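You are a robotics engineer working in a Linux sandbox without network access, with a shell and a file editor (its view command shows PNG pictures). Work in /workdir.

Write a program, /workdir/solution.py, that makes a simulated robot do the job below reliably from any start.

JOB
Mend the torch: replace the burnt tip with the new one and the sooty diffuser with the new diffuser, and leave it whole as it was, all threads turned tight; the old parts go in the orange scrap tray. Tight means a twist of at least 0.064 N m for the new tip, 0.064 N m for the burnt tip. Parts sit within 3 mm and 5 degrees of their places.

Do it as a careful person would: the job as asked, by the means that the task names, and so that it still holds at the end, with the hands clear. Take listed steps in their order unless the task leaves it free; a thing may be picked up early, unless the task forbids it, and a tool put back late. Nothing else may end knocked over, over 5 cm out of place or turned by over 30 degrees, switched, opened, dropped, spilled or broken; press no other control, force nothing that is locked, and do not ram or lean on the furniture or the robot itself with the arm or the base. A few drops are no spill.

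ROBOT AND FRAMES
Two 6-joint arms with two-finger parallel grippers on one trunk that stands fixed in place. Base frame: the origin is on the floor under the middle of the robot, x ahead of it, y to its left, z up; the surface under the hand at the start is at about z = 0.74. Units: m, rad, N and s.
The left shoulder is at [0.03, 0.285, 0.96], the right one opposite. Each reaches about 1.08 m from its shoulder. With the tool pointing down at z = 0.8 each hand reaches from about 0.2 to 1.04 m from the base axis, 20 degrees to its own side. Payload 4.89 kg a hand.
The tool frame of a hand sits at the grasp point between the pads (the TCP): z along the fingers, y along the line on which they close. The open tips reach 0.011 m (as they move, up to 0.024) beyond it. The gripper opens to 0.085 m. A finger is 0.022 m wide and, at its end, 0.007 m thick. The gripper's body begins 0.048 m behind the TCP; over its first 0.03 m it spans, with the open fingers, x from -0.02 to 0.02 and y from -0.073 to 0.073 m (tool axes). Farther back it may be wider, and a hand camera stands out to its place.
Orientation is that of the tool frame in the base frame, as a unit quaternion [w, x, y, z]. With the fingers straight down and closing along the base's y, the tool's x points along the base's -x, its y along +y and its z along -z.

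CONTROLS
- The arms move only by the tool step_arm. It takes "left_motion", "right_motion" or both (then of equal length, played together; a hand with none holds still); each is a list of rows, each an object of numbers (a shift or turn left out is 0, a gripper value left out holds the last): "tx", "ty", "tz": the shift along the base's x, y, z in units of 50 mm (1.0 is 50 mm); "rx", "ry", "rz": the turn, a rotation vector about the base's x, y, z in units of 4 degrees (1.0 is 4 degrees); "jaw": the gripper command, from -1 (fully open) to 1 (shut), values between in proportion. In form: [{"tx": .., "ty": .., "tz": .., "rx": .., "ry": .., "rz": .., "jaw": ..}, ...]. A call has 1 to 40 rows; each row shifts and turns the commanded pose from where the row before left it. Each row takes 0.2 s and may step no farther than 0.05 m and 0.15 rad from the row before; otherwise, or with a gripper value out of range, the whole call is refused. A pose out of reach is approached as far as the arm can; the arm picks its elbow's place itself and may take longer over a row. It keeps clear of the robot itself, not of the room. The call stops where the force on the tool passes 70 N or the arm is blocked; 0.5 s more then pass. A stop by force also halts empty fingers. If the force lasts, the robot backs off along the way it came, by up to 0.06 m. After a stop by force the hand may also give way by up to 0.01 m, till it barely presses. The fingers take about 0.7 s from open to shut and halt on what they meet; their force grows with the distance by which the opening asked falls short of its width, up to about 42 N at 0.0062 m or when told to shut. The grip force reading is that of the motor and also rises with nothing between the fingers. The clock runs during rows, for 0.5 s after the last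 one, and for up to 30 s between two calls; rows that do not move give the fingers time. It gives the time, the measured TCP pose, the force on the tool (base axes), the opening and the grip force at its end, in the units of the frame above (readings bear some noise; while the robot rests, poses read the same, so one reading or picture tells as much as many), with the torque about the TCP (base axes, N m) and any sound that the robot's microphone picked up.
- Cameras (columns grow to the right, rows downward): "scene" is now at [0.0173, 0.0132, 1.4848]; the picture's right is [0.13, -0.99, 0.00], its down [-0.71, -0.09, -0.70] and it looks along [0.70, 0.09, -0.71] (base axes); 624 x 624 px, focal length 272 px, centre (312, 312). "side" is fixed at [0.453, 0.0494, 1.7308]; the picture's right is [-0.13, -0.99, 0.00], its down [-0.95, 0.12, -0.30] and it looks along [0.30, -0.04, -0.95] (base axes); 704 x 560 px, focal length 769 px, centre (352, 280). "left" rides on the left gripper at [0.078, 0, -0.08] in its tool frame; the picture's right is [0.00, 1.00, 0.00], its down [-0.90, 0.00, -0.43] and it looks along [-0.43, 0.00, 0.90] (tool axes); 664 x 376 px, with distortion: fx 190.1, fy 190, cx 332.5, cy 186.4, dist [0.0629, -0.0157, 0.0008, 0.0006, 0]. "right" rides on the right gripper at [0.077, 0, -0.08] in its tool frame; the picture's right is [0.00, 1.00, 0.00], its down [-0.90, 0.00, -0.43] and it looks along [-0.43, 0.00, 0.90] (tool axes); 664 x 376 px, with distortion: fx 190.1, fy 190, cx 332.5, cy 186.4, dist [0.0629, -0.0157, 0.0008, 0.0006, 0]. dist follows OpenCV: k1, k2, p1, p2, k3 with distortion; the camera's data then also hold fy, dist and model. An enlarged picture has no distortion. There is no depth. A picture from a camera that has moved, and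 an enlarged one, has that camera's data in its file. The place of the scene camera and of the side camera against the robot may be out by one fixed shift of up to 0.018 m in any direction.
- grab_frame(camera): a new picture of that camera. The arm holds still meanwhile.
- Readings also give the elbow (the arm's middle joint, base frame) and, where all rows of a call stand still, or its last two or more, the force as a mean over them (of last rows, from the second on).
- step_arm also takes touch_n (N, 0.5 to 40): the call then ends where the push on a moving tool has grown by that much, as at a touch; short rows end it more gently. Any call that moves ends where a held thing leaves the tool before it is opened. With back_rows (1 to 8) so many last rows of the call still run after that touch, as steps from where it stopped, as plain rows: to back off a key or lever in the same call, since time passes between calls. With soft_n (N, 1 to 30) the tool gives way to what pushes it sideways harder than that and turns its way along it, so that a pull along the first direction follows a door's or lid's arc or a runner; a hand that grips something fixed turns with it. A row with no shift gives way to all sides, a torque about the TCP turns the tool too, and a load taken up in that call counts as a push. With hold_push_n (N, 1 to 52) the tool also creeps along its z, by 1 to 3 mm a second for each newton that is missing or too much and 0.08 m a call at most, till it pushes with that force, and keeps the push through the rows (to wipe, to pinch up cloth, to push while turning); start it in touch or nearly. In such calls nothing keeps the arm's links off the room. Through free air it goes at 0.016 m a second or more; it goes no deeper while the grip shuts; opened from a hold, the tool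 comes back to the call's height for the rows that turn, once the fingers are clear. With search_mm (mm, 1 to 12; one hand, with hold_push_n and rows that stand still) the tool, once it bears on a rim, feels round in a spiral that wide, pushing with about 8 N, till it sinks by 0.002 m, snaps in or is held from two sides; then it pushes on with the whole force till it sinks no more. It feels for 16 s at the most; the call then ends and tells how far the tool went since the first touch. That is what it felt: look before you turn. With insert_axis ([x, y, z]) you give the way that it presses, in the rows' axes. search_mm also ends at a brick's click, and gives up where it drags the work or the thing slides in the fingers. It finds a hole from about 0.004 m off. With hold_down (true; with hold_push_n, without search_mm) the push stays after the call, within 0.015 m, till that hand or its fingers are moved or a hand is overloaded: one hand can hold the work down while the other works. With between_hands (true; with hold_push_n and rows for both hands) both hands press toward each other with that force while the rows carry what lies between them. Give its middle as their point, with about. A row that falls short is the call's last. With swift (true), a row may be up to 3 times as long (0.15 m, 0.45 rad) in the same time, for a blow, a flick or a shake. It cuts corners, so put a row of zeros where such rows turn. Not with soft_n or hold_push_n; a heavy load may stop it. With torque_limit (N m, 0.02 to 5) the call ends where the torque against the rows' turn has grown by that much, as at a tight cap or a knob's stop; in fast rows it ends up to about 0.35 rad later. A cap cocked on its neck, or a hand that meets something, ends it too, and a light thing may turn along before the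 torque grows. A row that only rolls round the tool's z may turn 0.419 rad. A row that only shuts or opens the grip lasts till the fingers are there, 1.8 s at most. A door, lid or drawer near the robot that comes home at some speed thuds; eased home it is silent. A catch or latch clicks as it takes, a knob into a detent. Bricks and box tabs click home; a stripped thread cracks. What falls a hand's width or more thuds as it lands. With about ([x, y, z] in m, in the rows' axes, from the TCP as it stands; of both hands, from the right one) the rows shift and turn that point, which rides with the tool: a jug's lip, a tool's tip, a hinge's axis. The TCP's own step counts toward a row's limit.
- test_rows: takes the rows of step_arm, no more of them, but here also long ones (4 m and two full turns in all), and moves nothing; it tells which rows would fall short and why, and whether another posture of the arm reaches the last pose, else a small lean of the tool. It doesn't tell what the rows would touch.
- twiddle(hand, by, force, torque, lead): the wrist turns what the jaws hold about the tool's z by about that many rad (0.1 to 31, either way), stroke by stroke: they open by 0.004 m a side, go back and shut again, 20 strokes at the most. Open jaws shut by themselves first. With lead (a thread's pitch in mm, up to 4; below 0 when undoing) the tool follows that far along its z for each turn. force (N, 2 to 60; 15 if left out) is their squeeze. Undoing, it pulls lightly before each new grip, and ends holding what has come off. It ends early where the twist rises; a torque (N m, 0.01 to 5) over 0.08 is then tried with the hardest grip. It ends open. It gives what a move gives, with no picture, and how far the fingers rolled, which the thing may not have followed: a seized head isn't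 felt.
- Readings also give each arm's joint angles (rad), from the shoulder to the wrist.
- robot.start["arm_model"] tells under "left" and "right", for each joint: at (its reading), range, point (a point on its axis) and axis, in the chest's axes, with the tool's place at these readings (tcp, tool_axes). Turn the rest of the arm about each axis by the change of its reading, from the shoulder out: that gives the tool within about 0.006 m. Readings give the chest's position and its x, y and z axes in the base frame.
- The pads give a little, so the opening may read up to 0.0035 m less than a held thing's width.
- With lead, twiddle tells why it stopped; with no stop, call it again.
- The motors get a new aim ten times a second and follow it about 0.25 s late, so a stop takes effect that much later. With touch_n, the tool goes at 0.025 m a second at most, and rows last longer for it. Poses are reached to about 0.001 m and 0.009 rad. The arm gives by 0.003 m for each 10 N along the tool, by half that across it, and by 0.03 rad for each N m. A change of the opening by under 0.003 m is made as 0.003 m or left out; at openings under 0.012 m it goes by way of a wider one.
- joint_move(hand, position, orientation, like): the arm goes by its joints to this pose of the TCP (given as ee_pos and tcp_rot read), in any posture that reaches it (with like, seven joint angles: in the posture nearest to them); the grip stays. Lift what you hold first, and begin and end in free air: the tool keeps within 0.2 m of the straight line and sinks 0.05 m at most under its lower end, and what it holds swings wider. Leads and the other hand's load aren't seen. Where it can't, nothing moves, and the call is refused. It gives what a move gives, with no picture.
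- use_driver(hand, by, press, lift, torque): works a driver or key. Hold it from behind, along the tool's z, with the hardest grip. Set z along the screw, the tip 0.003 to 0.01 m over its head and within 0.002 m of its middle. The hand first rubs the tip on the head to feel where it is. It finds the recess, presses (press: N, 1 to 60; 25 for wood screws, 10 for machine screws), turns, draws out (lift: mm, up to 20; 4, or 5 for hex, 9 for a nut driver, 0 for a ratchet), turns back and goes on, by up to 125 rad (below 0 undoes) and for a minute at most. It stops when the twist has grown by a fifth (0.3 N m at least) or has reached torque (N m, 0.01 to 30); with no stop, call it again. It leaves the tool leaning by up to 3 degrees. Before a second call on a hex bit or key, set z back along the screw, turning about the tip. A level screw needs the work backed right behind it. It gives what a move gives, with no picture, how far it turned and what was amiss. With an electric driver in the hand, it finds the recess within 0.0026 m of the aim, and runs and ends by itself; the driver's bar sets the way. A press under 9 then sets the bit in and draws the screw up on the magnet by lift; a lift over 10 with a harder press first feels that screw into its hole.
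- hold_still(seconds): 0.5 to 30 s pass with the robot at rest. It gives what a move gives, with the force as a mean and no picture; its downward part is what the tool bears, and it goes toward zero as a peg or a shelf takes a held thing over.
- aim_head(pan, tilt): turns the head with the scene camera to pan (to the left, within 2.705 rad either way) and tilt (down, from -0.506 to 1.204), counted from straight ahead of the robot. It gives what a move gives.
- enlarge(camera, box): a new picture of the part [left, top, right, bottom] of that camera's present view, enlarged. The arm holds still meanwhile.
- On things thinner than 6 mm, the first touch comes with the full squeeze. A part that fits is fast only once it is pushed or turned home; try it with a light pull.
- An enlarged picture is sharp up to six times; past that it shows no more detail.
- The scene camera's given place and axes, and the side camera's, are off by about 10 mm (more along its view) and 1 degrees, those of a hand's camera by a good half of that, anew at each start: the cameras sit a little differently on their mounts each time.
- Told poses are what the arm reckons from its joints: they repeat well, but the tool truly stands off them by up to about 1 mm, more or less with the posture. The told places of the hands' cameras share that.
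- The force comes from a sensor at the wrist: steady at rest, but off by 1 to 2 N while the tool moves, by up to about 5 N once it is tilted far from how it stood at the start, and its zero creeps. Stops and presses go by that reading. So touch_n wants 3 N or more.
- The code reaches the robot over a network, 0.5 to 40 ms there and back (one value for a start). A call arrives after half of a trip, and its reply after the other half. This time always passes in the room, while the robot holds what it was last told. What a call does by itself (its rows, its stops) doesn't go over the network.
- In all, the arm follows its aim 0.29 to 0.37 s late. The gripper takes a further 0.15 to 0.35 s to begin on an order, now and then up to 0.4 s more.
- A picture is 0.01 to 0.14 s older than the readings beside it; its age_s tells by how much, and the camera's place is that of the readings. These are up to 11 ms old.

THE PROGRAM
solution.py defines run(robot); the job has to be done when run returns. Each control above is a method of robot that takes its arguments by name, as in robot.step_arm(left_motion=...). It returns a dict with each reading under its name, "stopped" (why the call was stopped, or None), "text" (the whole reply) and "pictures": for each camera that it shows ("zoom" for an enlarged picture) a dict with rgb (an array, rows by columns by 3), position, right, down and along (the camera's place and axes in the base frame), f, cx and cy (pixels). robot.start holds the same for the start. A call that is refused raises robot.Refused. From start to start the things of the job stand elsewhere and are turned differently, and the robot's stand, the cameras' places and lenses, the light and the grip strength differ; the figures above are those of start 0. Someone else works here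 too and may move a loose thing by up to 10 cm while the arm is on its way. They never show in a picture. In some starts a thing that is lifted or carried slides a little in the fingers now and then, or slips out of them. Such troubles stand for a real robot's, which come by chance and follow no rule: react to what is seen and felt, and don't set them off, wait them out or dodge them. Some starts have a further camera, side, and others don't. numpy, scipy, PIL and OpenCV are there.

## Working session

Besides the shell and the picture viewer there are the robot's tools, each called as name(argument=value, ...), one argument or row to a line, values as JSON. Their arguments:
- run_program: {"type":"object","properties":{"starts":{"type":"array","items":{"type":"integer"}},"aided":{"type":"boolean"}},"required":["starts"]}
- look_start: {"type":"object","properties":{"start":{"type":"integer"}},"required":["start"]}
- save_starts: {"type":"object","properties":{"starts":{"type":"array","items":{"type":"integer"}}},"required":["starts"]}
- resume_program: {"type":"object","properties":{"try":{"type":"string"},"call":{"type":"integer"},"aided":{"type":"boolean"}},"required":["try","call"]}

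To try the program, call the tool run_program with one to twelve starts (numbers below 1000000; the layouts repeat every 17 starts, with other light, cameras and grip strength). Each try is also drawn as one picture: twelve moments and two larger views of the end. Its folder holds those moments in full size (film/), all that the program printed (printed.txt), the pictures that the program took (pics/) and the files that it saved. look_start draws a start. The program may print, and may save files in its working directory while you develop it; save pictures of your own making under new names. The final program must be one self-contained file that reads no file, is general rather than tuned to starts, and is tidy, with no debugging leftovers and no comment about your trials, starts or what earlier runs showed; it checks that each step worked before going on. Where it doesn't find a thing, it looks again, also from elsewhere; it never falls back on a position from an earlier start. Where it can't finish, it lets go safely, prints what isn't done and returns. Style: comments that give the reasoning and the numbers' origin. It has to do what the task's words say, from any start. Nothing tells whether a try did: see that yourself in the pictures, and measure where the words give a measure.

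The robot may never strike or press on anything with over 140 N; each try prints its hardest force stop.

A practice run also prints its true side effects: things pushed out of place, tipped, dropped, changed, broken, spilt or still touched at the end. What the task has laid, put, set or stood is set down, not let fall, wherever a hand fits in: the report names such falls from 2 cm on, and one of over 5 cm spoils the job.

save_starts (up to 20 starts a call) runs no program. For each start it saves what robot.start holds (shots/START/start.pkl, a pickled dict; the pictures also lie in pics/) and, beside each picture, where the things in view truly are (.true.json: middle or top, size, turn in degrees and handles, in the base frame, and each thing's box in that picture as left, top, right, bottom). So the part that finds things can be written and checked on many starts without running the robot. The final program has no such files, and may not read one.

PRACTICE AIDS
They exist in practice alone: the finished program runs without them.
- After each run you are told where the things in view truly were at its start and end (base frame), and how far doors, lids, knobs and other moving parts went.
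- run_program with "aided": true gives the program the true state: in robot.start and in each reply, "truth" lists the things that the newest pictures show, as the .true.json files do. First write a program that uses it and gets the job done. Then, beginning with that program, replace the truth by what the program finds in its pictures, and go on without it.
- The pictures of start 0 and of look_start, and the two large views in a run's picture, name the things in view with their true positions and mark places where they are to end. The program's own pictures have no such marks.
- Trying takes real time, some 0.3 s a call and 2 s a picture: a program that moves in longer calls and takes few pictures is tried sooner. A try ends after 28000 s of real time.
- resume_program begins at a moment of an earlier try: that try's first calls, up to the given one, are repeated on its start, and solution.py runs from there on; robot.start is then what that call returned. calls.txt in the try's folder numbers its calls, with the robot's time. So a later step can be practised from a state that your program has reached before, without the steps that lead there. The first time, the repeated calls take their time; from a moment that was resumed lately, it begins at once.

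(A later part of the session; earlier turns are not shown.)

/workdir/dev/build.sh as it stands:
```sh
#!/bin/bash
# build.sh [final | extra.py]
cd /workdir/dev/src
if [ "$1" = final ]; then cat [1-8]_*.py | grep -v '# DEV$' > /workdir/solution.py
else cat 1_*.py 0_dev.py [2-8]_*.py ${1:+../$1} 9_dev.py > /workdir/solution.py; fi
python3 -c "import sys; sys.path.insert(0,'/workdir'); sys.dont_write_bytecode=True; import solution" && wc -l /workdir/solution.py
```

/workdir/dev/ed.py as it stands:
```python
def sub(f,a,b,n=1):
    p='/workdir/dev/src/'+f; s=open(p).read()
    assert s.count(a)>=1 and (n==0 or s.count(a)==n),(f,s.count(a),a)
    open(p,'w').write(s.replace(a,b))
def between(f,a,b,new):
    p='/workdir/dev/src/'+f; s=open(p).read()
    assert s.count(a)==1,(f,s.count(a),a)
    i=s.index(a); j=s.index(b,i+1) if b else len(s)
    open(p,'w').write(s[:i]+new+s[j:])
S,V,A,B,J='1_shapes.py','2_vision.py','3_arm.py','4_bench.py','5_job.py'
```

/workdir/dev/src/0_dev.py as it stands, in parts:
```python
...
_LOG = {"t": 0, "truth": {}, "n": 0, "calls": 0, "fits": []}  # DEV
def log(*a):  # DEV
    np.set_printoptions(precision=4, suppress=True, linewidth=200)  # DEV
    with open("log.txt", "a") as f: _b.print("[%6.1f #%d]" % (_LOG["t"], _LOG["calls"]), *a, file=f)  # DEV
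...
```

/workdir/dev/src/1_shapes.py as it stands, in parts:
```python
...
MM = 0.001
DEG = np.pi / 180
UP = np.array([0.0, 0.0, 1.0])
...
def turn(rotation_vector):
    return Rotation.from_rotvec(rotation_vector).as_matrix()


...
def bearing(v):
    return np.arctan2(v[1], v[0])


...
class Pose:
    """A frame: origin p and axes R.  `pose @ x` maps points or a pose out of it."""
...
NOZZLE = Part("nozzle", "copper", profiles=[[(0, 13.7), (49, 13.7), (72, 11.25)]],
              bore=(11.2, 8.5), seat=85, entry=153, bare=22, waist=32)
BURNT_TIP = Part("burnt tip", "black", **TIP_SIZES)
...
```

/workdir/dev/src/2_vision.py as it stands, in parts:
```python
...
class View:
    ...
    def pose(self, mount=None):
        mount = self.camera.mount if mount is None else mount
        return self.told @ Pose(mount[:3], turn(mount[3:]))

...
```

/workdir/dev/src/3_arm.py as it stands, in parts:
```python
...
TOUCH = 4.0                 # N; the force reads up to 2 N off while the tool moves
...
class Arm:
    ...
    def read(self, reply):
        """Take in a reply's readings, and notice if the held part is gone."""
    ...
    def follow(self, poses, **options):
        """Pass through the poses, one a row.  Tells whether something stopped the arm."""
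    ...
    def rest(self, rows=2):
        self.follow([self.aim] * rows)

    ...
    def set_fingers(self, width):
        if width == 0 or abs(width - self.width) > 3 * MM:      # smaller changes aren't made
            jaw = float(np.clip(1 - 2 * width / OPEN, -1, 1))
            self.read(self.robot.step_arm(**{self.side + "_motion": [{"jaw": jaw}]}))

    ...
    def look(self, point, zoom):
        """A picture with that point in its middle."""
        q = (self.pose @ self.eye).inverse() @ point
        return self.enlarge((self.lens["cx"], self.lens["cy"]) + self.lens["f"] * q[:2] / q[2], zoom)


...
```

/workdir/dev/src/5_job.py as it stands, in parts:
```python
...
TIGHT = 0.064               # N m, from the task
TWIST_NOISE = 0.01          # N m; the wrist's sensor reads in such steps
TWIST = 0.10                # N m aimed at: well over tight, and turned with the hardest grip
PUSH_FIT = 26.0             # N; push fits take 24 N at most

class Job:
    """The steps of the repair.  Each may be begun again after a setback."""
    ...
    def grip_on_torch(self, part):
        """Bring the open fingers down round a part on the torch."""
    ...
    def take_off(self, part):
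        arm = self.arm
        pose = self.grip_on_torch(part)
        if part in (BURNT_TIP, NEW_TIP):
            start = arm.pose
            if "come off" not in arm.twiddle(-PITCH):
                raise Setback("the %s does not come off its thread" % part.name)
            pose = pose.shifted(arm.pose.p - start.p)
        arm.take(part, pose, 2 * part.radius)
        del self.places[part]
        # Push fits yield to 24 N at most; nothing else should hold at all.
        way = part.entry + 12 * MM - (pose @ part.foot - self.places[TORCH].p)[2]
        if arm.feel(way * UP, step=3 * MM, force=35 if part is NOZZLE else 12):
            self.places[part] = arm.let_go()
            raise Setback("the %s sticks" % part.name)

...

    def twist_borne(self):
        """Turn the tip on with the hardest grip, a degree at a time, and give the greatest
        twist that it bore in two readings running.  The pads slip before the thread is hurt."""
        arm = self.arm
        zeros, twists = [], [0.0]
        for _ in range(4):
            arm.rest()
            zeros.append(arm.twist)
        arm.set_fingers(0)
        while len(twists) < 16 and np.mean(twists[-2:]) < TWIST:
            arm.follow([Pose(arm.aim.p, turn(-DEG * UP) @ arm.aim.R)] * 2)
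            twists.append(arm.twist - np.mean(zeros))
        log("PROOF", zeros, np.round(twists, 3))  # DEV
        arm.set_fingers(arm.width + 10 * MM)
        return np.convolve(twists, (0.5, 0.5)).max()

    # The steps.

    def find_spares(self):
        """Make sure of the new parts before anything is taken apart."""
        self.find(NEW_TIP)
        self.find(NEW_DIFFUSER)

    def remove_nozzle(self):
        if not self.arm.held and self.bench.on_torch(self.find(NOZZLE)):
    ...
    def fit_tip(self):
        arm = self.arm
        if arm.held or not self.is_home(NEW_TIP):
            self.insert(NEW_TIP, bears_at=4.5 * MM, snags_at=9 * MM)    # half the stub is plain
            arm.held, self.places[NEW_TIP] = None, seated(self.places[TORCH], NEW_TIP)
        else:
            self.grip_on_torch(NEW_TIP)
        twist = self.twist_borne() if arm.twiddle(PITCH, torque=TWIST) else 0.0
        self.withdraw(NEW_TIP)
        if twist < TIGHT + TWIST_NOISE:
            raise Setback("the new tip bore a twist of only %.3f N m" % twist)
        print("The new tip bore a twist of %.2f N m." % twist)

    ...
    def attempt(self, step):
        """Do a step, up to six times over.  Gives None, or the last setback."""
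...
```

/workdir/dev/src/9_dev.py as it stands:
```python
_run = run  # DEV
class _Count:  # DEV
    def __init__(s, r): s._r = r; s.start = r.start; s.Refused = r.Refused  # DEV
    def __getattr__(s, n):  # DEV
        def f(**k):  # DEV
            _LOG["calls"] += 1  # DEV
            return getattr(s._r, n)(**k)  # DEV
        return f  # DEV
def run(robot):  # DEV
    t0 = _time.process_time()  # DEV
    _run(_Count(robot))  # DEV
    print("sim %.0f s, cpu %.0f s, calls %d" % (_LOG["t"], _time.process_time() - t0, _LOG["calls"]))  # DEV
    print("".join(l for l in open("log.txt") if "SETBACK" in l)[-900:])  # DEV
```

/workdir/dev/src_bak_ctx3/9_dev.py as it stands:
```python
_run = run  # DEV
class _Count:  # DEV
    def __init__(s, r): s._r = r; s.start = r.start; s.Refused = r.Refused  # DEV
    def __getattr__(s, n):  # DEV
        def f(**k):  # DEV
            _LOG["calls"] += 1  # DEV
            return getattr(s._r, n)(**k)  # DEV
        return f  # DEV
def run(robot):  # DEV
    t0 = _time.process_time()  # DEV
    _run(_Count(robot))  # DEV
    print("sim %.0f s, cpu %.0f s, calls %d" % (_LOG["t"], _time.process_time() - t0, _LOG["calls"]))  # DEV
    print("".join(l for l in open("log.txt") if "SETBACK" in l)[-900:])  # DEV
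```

```bash
cd /workdir/dev
for r in 3 4 6; do echo == $r; grep -h "XX UNDO\|XX after\|XX tw\|PROOF" ../runs/011_start$r/log.txt | sed -E 's/([0-9]\.[0-9]{4})[0-9]+/\1/g; s/ +/ /g; s/.centre.*yaw/yaw/; s/.tilt.*//' | cut -c1-200; done; ./lg 011_start2 181 200 170
cat > x3.py <<'EOF'
# experiment: twist against angle on the burnt tip
def _yaw(job, name):
    job.arm.look(job.arm.pose.p, 6)
    return _LOG["truth"][name]["yaw"]
def run(robot):
    job=Job(robot); job.attempt(job.survey); job.attempt(job.remove_nozzle)
    arm=job.arm; job.grip_on_torch(BURNT_TIP)
    zs=[arm.rest() or arm.twist for _ in range(6)]; log("XX zeros",zs, _yaw(job,"burnt tip"))
    arm.set_fingers(0); log("XX shut",[arm.rest() or arm.twist for _ in range(3)], _yaw(job,"burnt tip"))
    def sweep(step,n):
        for i in range(n):
            arm.follow([Pose(arm.aim.p, turn(step*DEG * UP) @ arm.aim.R)] * 2); a=arm.twist
            arm.rest(); b=arm.twist
            r=robot.step_arm(right_motion=[{}]*2); arm.read(r)
            log("XX",step,"tool %.1f"%(bearing(arm.pose.R[:,1])/DEG),"tip",_yaw(job,"burnt tip") if i%2 else "", "T",a,b,arm.twist,"F",arm.force.round(1),r["right_ft_torque"][:2],"g",r["right_grip_force"],arm.heard)
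    sweep(4,12); sweep(-4,44); sweep(4,10)
EOF
./build.sh x3.py
```

```text
== 3
[ 169.7 #93] XX UNDO burnt tip [-0.092 -0.103 -0.103 -0.073 -0.103 -0.082 -0.082 -0.062 -0.053 -0.073 -0.042 -0.012 -0.022 -0.012]
[ 592.2 #192] XX after twiddle {yaw': -173.0, 
[ 600.1 #199] PROOF [0.04, 0.04, 0.04, 0.04] [0. 0.11 0.1 ]
[ 601.4 #201] XX after proof {yaw': -174.0, 
[ 622.9 #224] XX UNDO new tip [-0.09 -0.08 -0.07 -0.09 -0.12 -0.09 -0.07 -0.04 -0.05 -0.04 -0.03 -0.04 -0.05 -0.03]
[ 637.3 #227] XX tw the twist at the wrist rose to the torque asked for {yaw': -170.0, 
[ 650.3 #229] XX tw the twist at the wrist rose to the torque asked for {yaw': -178.0, 
[ 665.1 #242] PROOF [0.03, 0.03, 0.03, 0.03] [0. 0.07 0.07 0.05 0.06 0.05 0.06 0.11 0.14]
[ 666.4 #244] XX after proof {yaw': 177.0, 
== 4
[ 159.1 #91] XX UNDO burnt tip [ 0.06 -0.1 -0.1 -0.1 -0.1 -0.11 -0.06 -0.1 -0.05 -0.07 0. -0.05 -0.06 -0.02]
[ 604.8 #207] XX after twiddle {yaw': -35.0, 
[ 625.7 #227] PROOF [-0.01, -0.01, -0.01, -0.01] [0. 0.05 0.01 0.09 0.08 0.08 0.08 0.06 0.1 0.08 0.07 0.11 0.08 0.02 0.12 0.09]
[ 626.9 #229] XX after proof {yaw': -43.0, 
[ 646.9 #252] XX UNDO new tip [-0.048 -0.068 -0.038 -0.028 -0.058 -0.068 -0.048 -0.058 -0.048 -0.048 -0.038 -0.048 -0.028 -0.008]
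[ 660.8 #255] XX tw the twist at the wrist rose to the torque asked for {yaw': -29.0, 
[ 673.5 #257] XX tw the twist at the wrist rose to the torque asked for {yaw': -37.0, 
[ 689.2 #272] PROOF [-0.01, 0.0, 0.0, 0.0] [0. 0.022 0.082 0.073 0.082 0.082 0.053 0.103 0.062 0.103 0.112]
[ 690.5 #274] XX after proof {yaw': -43.0, 
== 6
[ 174.7 #95] XX UNDO burnt tip [-0.085 -0.125 -0.115 -0.095 -0.125 -0.095 -0.085 -0.065 -0.085 -0.065 -0.055 -0.065 -0.025 -0.035]
[ 577.7 #183] XX after twiddle {yaw': 95.0, 
[ 585.6 #190] PROOF [-0.02, 0.0, 0.0, -0.01] [0. 0.128 0.158]
[ 587.0 #192] XX after proof {yaw': 94.0, 
[ 608.6 #215] XX UNDO new tip [-0.085 -0.105 -0.075 -0.045 -0.075 -0.055 -0.075 -0.075 -0.055 -0.065 -0.025 -0.045 -0.035 -0.015]
[ 623.3 #218] XX tw the twist at the wrist rose to the torque asked for {yaw': 99.0, 
[ 636.1 #220] XX tw the twist at the wrist rose to the torque asked for {yaw': 97.0, 
[ 644.3 #227] PROOF [0.02, 0.01, 0.02, 0.01] [0. 0.095 0.115]
[ 645.8 #229] XX after proof {yaw': 95.0, 
[443.9 #181] . r [0.8336 -0.0501 0.8964] yaw 16 tilt 0.3 err [-0.7 1.3 7.7] 0.4 w 12.0 F [-0.2 -0.4 -0.2] Tz 0.01 q7 0.01 stopped in row 9 (right hand): TOUCH
[443.9 #181] INSERT new tip raised 5.1396 [0.0543 0.7809]
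[508.2 #182] . r [0.8338 -0.05 0.8937] yaw -134 tilt 0.8 err [-0.5 1.4 -2.7] 149.9 w 18.4 F [-0.2 -1. -0.6] Tz -0.01 q7 2.63 fingers rolled: 18.326 | strokes: 7
[554.1 #183] . r [0.8339 -0.0497 0.8926] yaw 13 tilt 0.2 err [0.1 0.3 -1.1] 146.7 w 18.4 F [-0.3 -1.1 -0.3] Tz 0.0 q7 0.07 fingers rolled: 6.737 | strokes: 5 | stopped: t
[554.1 #184] XX after twiddle {'centre': [0.834, -0.05, 0.875], 'yaw': -19.0, 'tilt': 0, 'foot_top_z': [0.856, 0.893]}
[555.1 #185] . r [0.8339 -0.0497 0.8926] yaw 13 tilt 0.2 err [0. 0. 0.] 0.0 w 18.4 F [-0.3 -1.1 -0.3] Tz 0.01 q7 0.07 
[556.2 #186] . r [0.8339 -0.0497 0.8926] yaw 13 tilt 0.2 err [0. 0. 0.] 0.0 w 18.4 F [-0.4 -1.1 -0.3] Tz 0.0 q7 0.07 
[557.2 #187] . r [0.8339 -0.0497 0.8926] yaw 13 tilt 0.2 err [0. 0. 0.] 0.0 w 18.4 F [-0.3 -1.1 -0.3] Tz 0.0 q7 0.07 
[558.3 #188] . r [0.8339 -0.0497 0.8926] yaw 13 tilt 0.2 err [0. 0. 0.] 0.0 w 18.4 F [-0.3 -1.1 -0.3] Tz 0.0 q7 0.07 
[559.5 #189] . r [0.8339 -0.0497 0.8926] yaw 13 tilt 0.2 err [0. 0. 0.] 0.0 w 12.0 F [-0.3 -1.1 -0.3] Tz 0.02 q7 0.07 
[560.6 #190] . r [0.8339 -0.0497 0.8926] yaw 12 tilt 0.2 err [0. 0. 0.] 0.2 w 12.0 F [0. -0.9 -0.1] Tz 0.08 q7 0.08 
[561.6 #191] . r [0.834 -0.0497 0.8926] yaw 11 tilt 0.1 err [0.1 0. 0. ] 0.3 w 12.0 F [-0.4 -1.3 -0.3] Tz 0.03 q7 0.10 
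[562.6 #192] . r [0.834 -0.0497 0.8926] yaw 10 tilt -0.1 err [0.1 0. 0. ] 0.3 w 12.0 F [-0.4 -1. -0.4] Tz 0.03 q7 0.12 
[563.7 #193] . r [0.834 -0.0497 0.8926] yaw 9 tilt -0.0 err [0.1 0. 0. ] 0.4 w 12.0 F [0.2 -0.8 -0.5] Tz 0.07 q7 0.13 
[564.7 #194] . r [0.834 -0.0497 0.8926] yaw 8 tilt -0.0 err [0.1 0. 0. ] 0.4 w 12.0 F [0. -0.8 -0.3] Tz 0.04 q7 0.15 
[565.8 #195] . r [0.834 -0.0497 0.8926] yaw 7 tilt -0.0 err [0.1 0. 0. ] 0.3 w 12.0 F [-0.2 -0.9 -0.3] Tz 0.1 q7 0.17 
[566.8 #196] . r [0.834 -0.0497 0.8926] yaw 6 tilt -0.0 err [0.1 0. 0. ] 0.4 w 12.0 F [-0.4 -0.8 -0.6] Tz 0.09 q7 0.18 
[567.9 #197] . r [0.834 -0.0497 0.8926] yaw 5 tilt -0.1 err [0.1 0. 0. ] 0.5 w 12.0 F [-0.1 -0.7 -0.8] Tz 0.05 q7 0.20 
[568.9 #198] . r [0.834 -0.0498 0.8926] yaw 4 tilt -0.1 err [0.1 -0.1 0. ] 0.5 w 12.0 F [0. -1.1 -0.4] Tz 0.09 q7 0.21 
[570.0 #199] . r [0.8341 -0.0498 0.8926] yaw 3 tilt -0.1 err [0.2 -0.1 0. ] 0.4 w 12.0 F [-0.3 -1.2 -0.2] Tz 0.11 q7 0.24 
[571.0 #200] . r [0.8339 -0.0498 0.8926] yaw 2 tilt 0.2 err [0. -0.1 0. ] 0.5 w 12.0 F [-0.5 -1.2 -0.7] Tz 0.12 q7 0.25 
[571.0 #200] PROOF [0.01, 0.0, 0.0, 0.0] [0. 0.078 0.028 0.028 0.068 0.038 0.098 0.088 0.048 0.088 0.108 0.118]
1616 /workdir/solution.py
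```

run_program(
  starts=[13,1,2,3],
  aided=true,
)

```text
start 13: the program ran to its end; ended at 325 s after 291 calls; force stops 0; side effects: tn tip old is still touched; picture: runs/012_start13/film.png
truly, at the start (base frame, m): new diffuser middle [0.662, 0.02, 0.751], turned -148.0 degrees; new tip middle [0.598, -0.141, 0.758], turned -155.0 degrees; torch nozzle middle [0.784, 0.0, 0.861], turned -90.0 degrees; burnt tip middle [0.784, 0.0, 0.875], turned -90.0 degrees; orange scrap tray top [0.791, 0.195, 0.744], turned -94.0 degrees; orange scrap tray middle [0.791, 0.195, 0.755], turned -94.0 degrees
truly, at the end (base frame, m): new diffuser middle [0.662, 0.02, 0.751], turned -148.0 degrees; new tip middle [0.598, -0.141, 0.758], turned -155.0 degrees; torch nozzle middle [0.607, -0.068, 0.776], turned -89.0 degrees; burnt tip middle [0.784, 0.0, 0.875], turned -56.0 degrees; sooty diffuser middle [0.784, 0.0, 0.852], turned -90.0 degrees; orange scrap tray top [0.791, 0.195, 0.744], turned -94.0 degrees; orange scrap tray middle [0.791, 0.195, 0.755], turned -94.0 degrees; leaflet middle [1.012, -0.078, 0.873], turned -105.0 degrees
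sim 325 s, cpu 3 s, calls 291

start 1: the program ran to its end; ended at 331 s after 292 calls; force stops 0; side effects: tn tip old is still touched; picture: runs/012_start1/film.png
truly, at the start (base frame, m): new diffuser middle [0.714, -0.258, 0.751], turned 155.0 degrees; new tip middle [0.926, -0.299, 0.758], turned -30.0 degrees; torch nozzle middle [0.784, -0.1, 0.861], turned -90.0 degrees; burnt tip middle [0.784, -0.1, 0.875], turned -90.0 degrees; orange scrap tray top [0.722, 0.103, 0.744], turned -67.0 degrees; orange scrap tray middle [0.722, 0.103, 0.755], turned -67.0 degrees
truly, at the end (base frame, m): new diffuser middle [0.714, -0.258, 0.751], turned 155.0 degrees; new tip middle [0.926, -0.299, 0.758], turned -30.0 degrees; torch nozzle middle [0.599, -0.145, 0.776], turned -90.0 degrees; burnt tip middle [0.784, -0.1, 0.875], turned -51.0 degrees; sooty diffuser middle [0.784, -0.1, 0.852], turned -90.0 degrees; orange scrap tray top [0.722, 0.103, 0.744], turned -67.0 degrees; orange scrap tray middle [0.722, 0.103, 0.755], turned -67.0 degrees; leaflet middle [1.027, -0.001, 0.873], turned -80.0 degrees
sim 331 s, cpu 3 s, calls 292

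start 2: the program ran to its end; ended at 327 s after 292 calls; force stops 0; side effects: tn tip old is still touched; picture: runs/012_start2/film.png
truly, at the start (base frame, m): new diffuser middle [0.717, -0.062, 0.751], turned -27.0 degrees; new tip middle [0.925, -0.211, 0.758], turned -43.0 degrees; torch nozzle middle [0.834, -0.05, 0.861], turned -90.0 degrees; burnt tip middle [0.834, -0.05, 0.875], turned -90.0 degrees; orange scrap tray top [0.67, 0.119, 0.744], turned -73.0 degrees; orange scrap tray middle [0.67, 0.119, 0.755], turned -73.0 degrees
truly, at the end (base frame, m): new diffuser middle [0.717, -0.062, 0.751], turned -27.0 degrees; new tip middle [0.925, -0.211, 0.758], turned -43.0 degrees; torch nozzle middle [0.653, -0.106, 0.776], turned -90.0 degrees; burnt tip middle [0.834, -0.05, 0.875], turned -50.0 degrees; sooty diffuser middle [0.834, -0.05, 0.852], turned -90.0 degrees; orange scrap tray top [0.67, 0.119, 0.744], turned -73.0 degrees; orange scrap tray middle [0.67, 0.119, 0.755], turned -73.0 degrees; leaflet middle [1.095, 0.073, 0.873], turned -83.0 degrees
sim 327 s, cpu 4 s, calls 292

start 3: the program ran to its end; ended at 341 s after 293 calls; force stops 0; side effects: tn tip old is still touched; picture: runs/012_start3/film.png
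truly, at the start (base frame, m): new diffuser middle [0.675, -0.276, 0.751], turned 24.0 degrees; new tip middle [0.923, -0.318, 0.758], turned 158.0 degrees; torch nozzle middle [0.784, -0.05, 0.861], turned -90.0 degrees; burnt tip middle [0.784, -0.05, 0.875], turned -90.0 degrees; orange scrap tray top [0.689, 0.178, 0.744], turned -57.0 degrees; orange scrap tray middle [0.689, 0.178, 0.755], turned -57.0 degrees
truly, at the end (base frame, m): new diffuser middle [0.675, -0.276, 0.751], turned 24.0 degrees; new tip middle [0.923, -0.318, 0.758], turned 158.0 degrees; torch nozzle middle [0.602, -0.108, 0.776], turned -89.0 degrees; burnt tip middle [0.784, -0.05, 0.875], turned -51.0 degrees; sooty diffuser middle [0.784, -0.05, 0.852], turned -90.0 degrees; orange scrap tray top [0.689, 0.178, 0.744], turned -57.0 degrees; leaflet middle [1.009, 0.03, 0.873], turned -94.0 degrees; orange scrap tray middle [0.689, 0.178, 0.755], turned -57.0 degrees
sim 341 s, cpu 3 s, calls 293
```

```bash
cd /workdir; for r in 13 2; do echo == $r; grep -h "XX" runs/012_start$r/log.txt | sed -E 's/^\[[^]]*\] XX //; s/ +/ /g; s/F \[[^]]*\]//' | cut -c1-100; done
```

```text
== 13
zeros [0.0, 0.01, 0.01, 0.01, 0.01, 0.01] -90.0
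shut [0.01, 0.01, 0.02] -90.0
4 tool 115.0 tip T -0.09 -0.04 -0.03  [0.04, -0.01] g 48.4 pop
4 tool 119.0 tip -82.0 T -0.1 -0.05 -0.03  [0.08, 0.01] g 48.3 pop
4 tool 122.7 tip T -0.03 -0.03 -0.01  [0.03, -0.05] g 49.0 pop
4 tool 126.8 tip -75.0 T -0.05 -0.01 0.0  [0.09, 0.02] g 48.4 pop
4 tool 130.7 tip T -0.04 -0.02 0.02  [0.03, 0.01] g 49.2 pop
4 tool 134.8 tip -68.0 T -0.02 0.01 0.01  [-0.03, 0.0] g 49.1 pop
4 tool 139.0 tip T -0.01 0.03 0.03  [0.03, 0.01] g 48.8 pop
4 tool 142.9 tip -60.0 T -0.01 0.01 0.01  [-0.06, -0.12] g 49.0 pop
4 tool 147.0 tip T -0.01 0.01 0.01  [-0.12, -0.1] g 49.0 pop
4 tool 151.0 tip -52.0 T 0.0 0.0 0.0  [-0.03, -0.05] g 48.8 pop
4 tool 154.9 tip T 0.0 0.0 0.0  [0.05, -0.06] g 48.8 pop
4 tool 158.9 tip -44.0 T 0.02 0.02 0.03  [0.01, -0.03] g 48.9 pop
-4 tool 155.3 tip T 0.02 0.01 0.01  [0.04, 0.0] g 48.7 pop
-4 tool 151.0 tip -52.0 T 0.01 0.01 0.02  [-0.01, -0.06] g 48.9 pop
-4 tool 146.9 tip T 0.03 0.03 0.03  [-0.02, -0.02] g 48.4 pop
-4 tool 143.0 tip -60.0 T 0.01 0.01 0.01  [-0.01, -0.03] g 48.3 pop
-4 tool 139.0 tip T 0.03 0.03 0.03  [-0.04, -0.01] g 49.3 pop
-4 tool 135.0 tip -68.0 T 0.04 0.05 0.05  [0.07, -0.02] g 49.1 pop
-4 tool 131.0 tip T 0.06 0.06 0.05  [-0.02, -0.05] g 49.1 pop
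-4 tool 126.8 tip -76.0 T 0.09 0.08 0.07  [0.0, -0.01] g 48.9 pop
-4 tool 123.2 tip T 0.1 0.09 0.07  [0.06, -0.03] g 48.2 pop
-4 tool 119.1 tip -84.0 T 0.12 0.12 0.11  [0.04, -0.07] g 49.3 pop
-4 tool 114.8 tip T 0.12 0.11 0.11  [0.07, -0.07] g 48.8 pop
-4 tool 111.0 tip -90.0 T 0.21 0.15 0.13  [0.08, -0.03] g 48.5 pop
-4 tool 107.0 tip T 0.16 0.1 0.09  [0.01, -0.11] g 48.8 pop
-4 tool 103.0 tip -90.0 T 0.13 0.09 0.06  [0.03, -0.01] g 48.5 pop
-4 tool 99.1 tip T 0.14 0.1 0.08  [0.08, -0.05] g 48.4 pop
-4 tool 95.0 tip -90.0 T 0.2 0.14 0.13  [0.12, -0.02] g 48.0 pop
-4 tool 91.3 tip T 0.19 0.15 0.11  [0.12, -0.03] g 48.2 pop
-4 tool 87.0 tip -90.0 T 0.1 0.08 0.06  [0.07, -0.06] g 49.1 pop
-4 tool 83.0 tip T 0.14 0.1 0.08  [0.08, -0.12] g 48.5 pop
-4 tool 79.2 tip -90.0 T 0.18 0.12 0.12  [0.06, -0.07] g 48.4 pop
-4 tool 74.9 tip T 0.19 0.12 0.13  [0.09, -0.06] g 49.1 pop
-4 tool 70.9 tip -90.0 T 0.14 0.09 0.08  [0.1, -0.09] g 49.0 pop
-4 tool 66.8 tip T 0.12 0.11 0.07  [0.08, -0.03] g 49.3 pop
-4 tool 63.2 tip -90.0 T 0.12 0.12 0.11  [0.0, -0.07] g 49.1 pop
-4 tool 59.1 tip T 0.16 0.13 0.1  [0.02, -0.08] g 49.1 pop
-4 tool 55.0 tip -90.0 T 0.19 0.11 0.1  [0.1, -0.1] g 49.6 pop
-4 tool 50.8 tip T 0.14 0.08 0.06  [0.04, -0.13] g 48.9 pop
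-4 tool 46.9 tip -90.0 T 0.15 0.11 0.09  [0.07, -0.04] g 49.2 pop
-4 tool 43.0 tip T 0.18 0.15 0.11  [0.07, -0.07] g 49.2 pop
-4 tool 39.1 tip -90.0 T 0.17 0.11 0.1  [0.1, -0.06] g 48.9 pop
-4 tool 35.0 tip T 0.14 0.09 0.08  [0.03, -0.05] g 49.0 pop
-4 tool 30.9 tip -90.0 T 0.14 0.1 0.06  [0.05, -0.04] g 48.5 pop
-4 tool 27.2 tip T 0.15 0.12 0.08  [0.04, -0.11] g 48.8 pop
-4 tool 23.3 tip -90.0 T 0.18 0.13 0.08  [0.04, 0.02] g 48.9 pop
-4 tool 19.0 tip T 0.16 0.09 0.08  [0.06, -0.12] g 48.8 pop
-4 tool 15.0 tip -90.0 T 0.13 0.06 0.06  [0.05, -0.14] g 48.0 pop
-4 tool 11.0 tip T 0.13 0.11 0.07  [0.11, -0.2] g 48.8 pop
-4 tool 7.1 tip -90.0 T 0.18 0.13 0.11  [0.08, -0.06] g 48.8 pop
-4 tool 2.9 tip T 0.18 0.11 0.09  [0.06, -0.1] g 48.8 pop
-4 tool -1.1 tip -90.0 T 0.14 0.08 0.07  [0.07, -0.16] g 48.6 pop
-4 tool -5.1 tip T 0.11 0.07 0.06  [0.07, -0.05] g 48.6 pop
-4 tool -9.1 tip -90.0 T 0.16 0.12 0.1  [0.0, -0.15] g 48.4 pop
-4 tool -13.0 tip T 0.18 0.09 0.07  [0.06, -0.07] g 48.2 pop
-4 tool -16.7 tip -90.0 T 0.18 0.13 0.1  [0.05, -0.18] g 48.6 pop
4 tool -13.2 tip T -0.09 -0.04 -0.03  [0.1, -0.15] g 48.6 pop
4 tool -9.2 tip -86.0 T -0.11 -0.04 -0.01  [0.04, -0.14] g 48.8 pop
4 tool -5.2 tip T -0.11 -0.06 -0.05  [0.02, -0.04] g 48.5 pop
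4 tool -1.5 tip -79.0 T -0.08 -0.03 0.01  [0.05, -0.03] g 48.8 pop
4 tool 2.6 tip T -0.07 0.01 0.01  [0.03, -0.07] g 48.4 pop
4 tool 6.6 tip -72.0 T -0.06 0.01 0.01  [0.02, -0.05] g 48.9 pop
4 tool 10.9 tip T 0.0 0.02 0.02  [0.05, -0.03] g 48.6 pop
4 tool 14.7 tip -64.0 T -0.02 0.02 0.02  [-0.06, -0.03] g 48.8 pop
4 tool 18.7 tip T 0.0 0.01 0.0  [-0.01, -0.08] g 48.8 pop
4 tool 22.8 tip -56.0 T 0.02 0.01 0.01  [0.05, -0.03] g 48.5 pop
== 2
zeros [0.0, 0.01, 0.0, 0.01, 0.01, 0.0] -90.0
shut [-0.01, -0.01, 0.0] -90.0
4 tool 110.3 tip T -0.12 -0.08 -0.04  [0.11, -0.09] g 47.8 pop
4 tool 114.4 tip -83.0 T -0.11 -0.06 -0.04  [0.08, -0.06] g 48.3 pop
4 tool 118.6 tip T -0.11 -0.07 -0.04  [0.09, -0.05] g 47.8 pop
4 tool 122.5 tip -75.0 T -0.07 -0.07 -0.06  [0.19, -0.01] g 47.8 pop
4 tool 126.3 tip T -0.05 -0.02 -0.01  [0.02, -0.1] g 48.2 pop
4 tool 130.5 tip -68.0 T -0.04 -0.03 -0.02  [0.17, -0.03] g 48.0 pop
4 tool 134.4 tip T -0.04 -0.02 -0.03  [0.15, -0.06] g 48.0 pop
4 tool 138.4 tip -60.0 T -0.02 -0.02 -0.02  [0.08, -0.03] g 47.7 pop
4 tool 142.6 tip T -0.02 -0.02 -0.02  [0.11, 0.04] g 47.7 pop
4 tool 146.5 tip -52.0 T -0.02 -0.01 -0.01  [0.08, -0.03] g 47.5 pop
4 tool 150.5 tip T -0.03 -0.01 -0.02  [0.17, 0.0] g 47.6 pop
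4 tool 154.5 tip -44.0 T -0.03 -0.02 -0.02  [0.09, -0.05] g 47.8 pop
-4 tool 150.5 tip T 0.0 0.0 0.0  [0.16, 0.01] g 47.9 pop
-4 tool 146.5 tip -52.0 T -0.01 -0.01 -0.01  [0.16, -0.03] g 47.7 pop
-4 tool 142.5 tip T -0.01 -0.01 -0.02  [0.14, 0.12] g 47.9 pop
-4 tool 138.3 tip -60.0 T -0.01 -0.02 -0.02  [0.06, -0.12] g 47.8 pop
-4 tool 134.7 tip T 0.0 -0.01 0.0  [0.07, -0.09] g 47.2 pop
-4 tool 130.6 tip -67.0 T 0.01 0.0 0.01  [0.12, -0.04] g 47.9 pop
-4 tool 126.4 tip T 0.04 0.04 0.03  [0.12, 0.0] g 48.0 pop
-4 tool 122.4 tip -75.0 T 0.06 0.02 0.02  [0.04, -0.09] g 48.3 pop
-4 tool 118.7 tip T 0.08 0.05 0.01  [0.26, 0.02] g 47.2 pop
-4 tool 114.6 tip -83.0 T 0.08 0.04 0.03  [0.04, -0.04] g 48.0 pop
-4 tool 110.5 tip T 0.1 0.06 0.04  [0.09, 0.01] g 47.6 pop
-4 tool 106.6 tip -90.0 T 0.1 0.05 0.02  [0.03, 0.01] g 47.1 pop
-4 tool 102.5 tip T 0.07 0.05 0.04  [0.11, -0.04] g 47.8 pop
-4 tool 98.6 tip -90.0 T 0.15 0.11 0.1  [0.19, 0.0] g 47.7 pop
-4 tool 94.7 tip T 0.17 0.13 0.11  [0.08, 0.01] g 47.7 pop
-4 tool 90.7 tip -90.0 T 0.14 0.08 0.08  [0.05, -0.06] g 47.3 pop
-4 tool 86.8 tip T 0.08 0.04 0.03  [0.13, -0.08] g 47.5 pop
-4 tool 82.8 tip -90.0 T 0.12 0.1 0.11  [0.17, -0.05] g 47.5 pop
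-4 tool 78.7 tip T 0.15 0.12 0.09  [0.1, -0.07] g 48.0 pop
-4 tool 74.7 tip -90.0 T 0.14 0.08 0.05  [0.17, -0.03] g 48.0 pop
-4 tool 70.8 tip T 0.1 0.07 0.07  [0.23, -0.03] g 47.5 pop
-4 tool 66.5 tip -90.0 T 0.07 0.03 0.02  [0.12, -0.13] g 47.9 pop
-4 tool 62.6 tip T 0.13 0.02 0.01  [0.15, -0.09] g 47.2 pop
-4 tool 58.8 tip -90.0 T 0.17 0.06 0.07  [0.08, -0.08] g 47.7 pop
-4 tool 54.5 tip T 0.14 0.06 0.05  [0.14, -0.06] g 48.3 pop
-4 tool 50.8 tip -90.0 T 0.1 0.06 0.04  [0.11, -0.07] g 48.1 pop
-4 tool 46.8 tip T 0.12 0.08 0.07  [0.01, -0.06] g 47.8 pop
-4 tool 42.7 tip -90.0 T 0.17 0.13 0.09  [0.1, -0.07] g 48.0 pop
-4 tool 38.8 tip T 0.18 0.14 0.11  [0.07, -0.04] g 47.2 pop
-4 tool 34.7 tip -90.0 T 0.15 0.08 0.06  [0.1, -0.08] g 47.4 pop
-4 tool 30.7 tip T 0.11 0.06 0.06  [0.12, -0.04] g 48.2 pop
-4 tool 26.7 tip -90.0 T 0.1 0.1 0.09  [0.1, 0.04] g 47.6 pop
-4 tool 22.8 tip T 0.18 0.17 0.13  [0.14, -0.13] g 48.0 pop
-4 tool 18.6 tip -90.0 T 0.11 0.09 0.08  [0.06, -0.04] g 47.9 pop
-4 tool 14.5 tip T 0.11 0.05 0.04  [0.05, -0.03] g 48.2 pop
-4 tool 10.5 tip -90.0 T 0.14 0.13 0.09  [0.1, -0.03] g 48.0 pop
-4 tool 6.6 tip T 0.17 0.16 0.1  [0.06, -0.07] g 48.0 pop
-4 tool 2.8 tip -90.0 T 0.16 0.11 0.06  [-0.01, -0.07] g 47.3 pop
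-4 tool -1.3 tip T 0.13 0.07 0.07  [0.06, 0.05] g 47.3 pop
-4 tool -5.3 tip -90.0 T 0.12 0.07 0.06  [0.1, 0.02] g 47.9 pop
-4 tool -9.3 tip T 0.15 0.11 0.1  [0.14, -0.03] g 48.8 pop
-4 tool -13.0 tip -90.0 T 0.18 0.18 0.18  [-0.01, -0.02] g 48.2 pop
-4 tool -17.1 tip T 0.13 0.08 0.07  [0.12, 0.0] g 47.8 pop
-4 tool -21.3 tip -90.0 T 0.1 0.03 0.03  [0.15, -0.04] g 47.8 pop
4 tool -17.6 tip T -0.12 -0.07 -0.07  [0.09, -0.06] g 48.3 pop
4 tool -13.6 tip -82.0 T -0.12 -0.06 -0.06  [0.1, -0.06] g 48.1 pop
4 tool -9.7 tip T -0.05 -0.05 -0.04  [0.06, -0.09] g 47.3 pop
4 tool -5.6 tip -74.0 T -0.07 -0.05 -0.06  [0.05, -0.04] g 47.7 pop
4 tool -1.5 tip T -0.06 -0.05 -0.04  [0.15, -0.06] g 47.9 pop
4 tool 2.6 tip -66.0 T -0.04 -0.05 -0.04  [0.18, 0.11] g 47.8 pop
4 tool 6.5 tip T -0.03 -0.03 -0.02  [0.18, 0.16] g 47.8 pop
4 tool 10.3 tip -59.0 T -0.03 -0.02 -0.03  [0.07, 0.0] g 47.5 pop
4 tool 14.5 tip T -0.01 -0.01 -0.01  [0.13, -0.01] g 48.2 pop
4 tool 18.6 tip -50.0 T -0.03 -0.02 -0.03  [0.14, 0.02] g 48.1 pop
```

```bash
cd /workdir/dev
for r in 13 1 2 3; do grep -h "XX -4" ../runs/012_start$r/log.txt | tail -30 | sed -E 's/.* T ([-0-9.]+) .* g ([0-9.]+) (.*)/\1 \2 \3/' | awk '{s+=$1; if($1>m)m=$1; g=$2; h=$3} END{print s/NR, m, g, h}'; done
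cat > e_tmp.py <<'EOF'
from ed import *
between(J,'    def twist_borne','    # The steps.','''    def tighten(self):
        """Turn the tip on to its seat with the hardest grip; gives the twist that it bears.

        The twist builds up over the thread's last 30 degrees and twiddle stops somewhere
        on that slope, so 48 degrees more are sure to reach the seat.  There the pads slip
        at 0.1 to 0.2 N m, which spares the thread, as a torque wrench would.
        """
        arm = self.arm

        def twist_after(angle):
            arm.follow([Pose(arm.aim.p, turn(-angle * UP) @ arm.aim.R)] * 2)
            return arm.twist

        zero = np.mean([twist_after(0) for _ in range(3)])
        arm.set_fingers(0)
        twists = [twist_after(4 * DEG) - zero for _ in range(12)]
        log("PROOF", zero, np.round(twists, 2), arm.heard)  # DEV
        arm.set_fingers(arm.width + 10 * MM)
        return np.mean(twists[-5:])

''')
sub(J,'self.twist_borne()','self.tighten()')
sub(J,'TWIST = 0.10                # N m aimed at: well over tight, and turned with the hardest grip\n','')
sub(J,'torque=TWIST)','torque=1.5 * TIGHT)')
sub(J,'''        # Push fits yield to 24 N at most; nothing else should hold at all.
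''','''        # Only the nozzle is a push fit; the others should not hold at all.
''')
sub(J,'force=35 if part is NOZZLE else 12','force=3 * TOUCH + PUSH_FIT * (part is NOZZLE)')
EOF
python3 e_tmp.py && rm e_tmp.py; ./build.sh
```

```text
0.155667 0.2 48.6 pop
0.134667 0.19 54.4 pop
0.134 0.18 47.8 pop
0.185667 0.24 49.7 pop
1603 /workdir/solution.py
```

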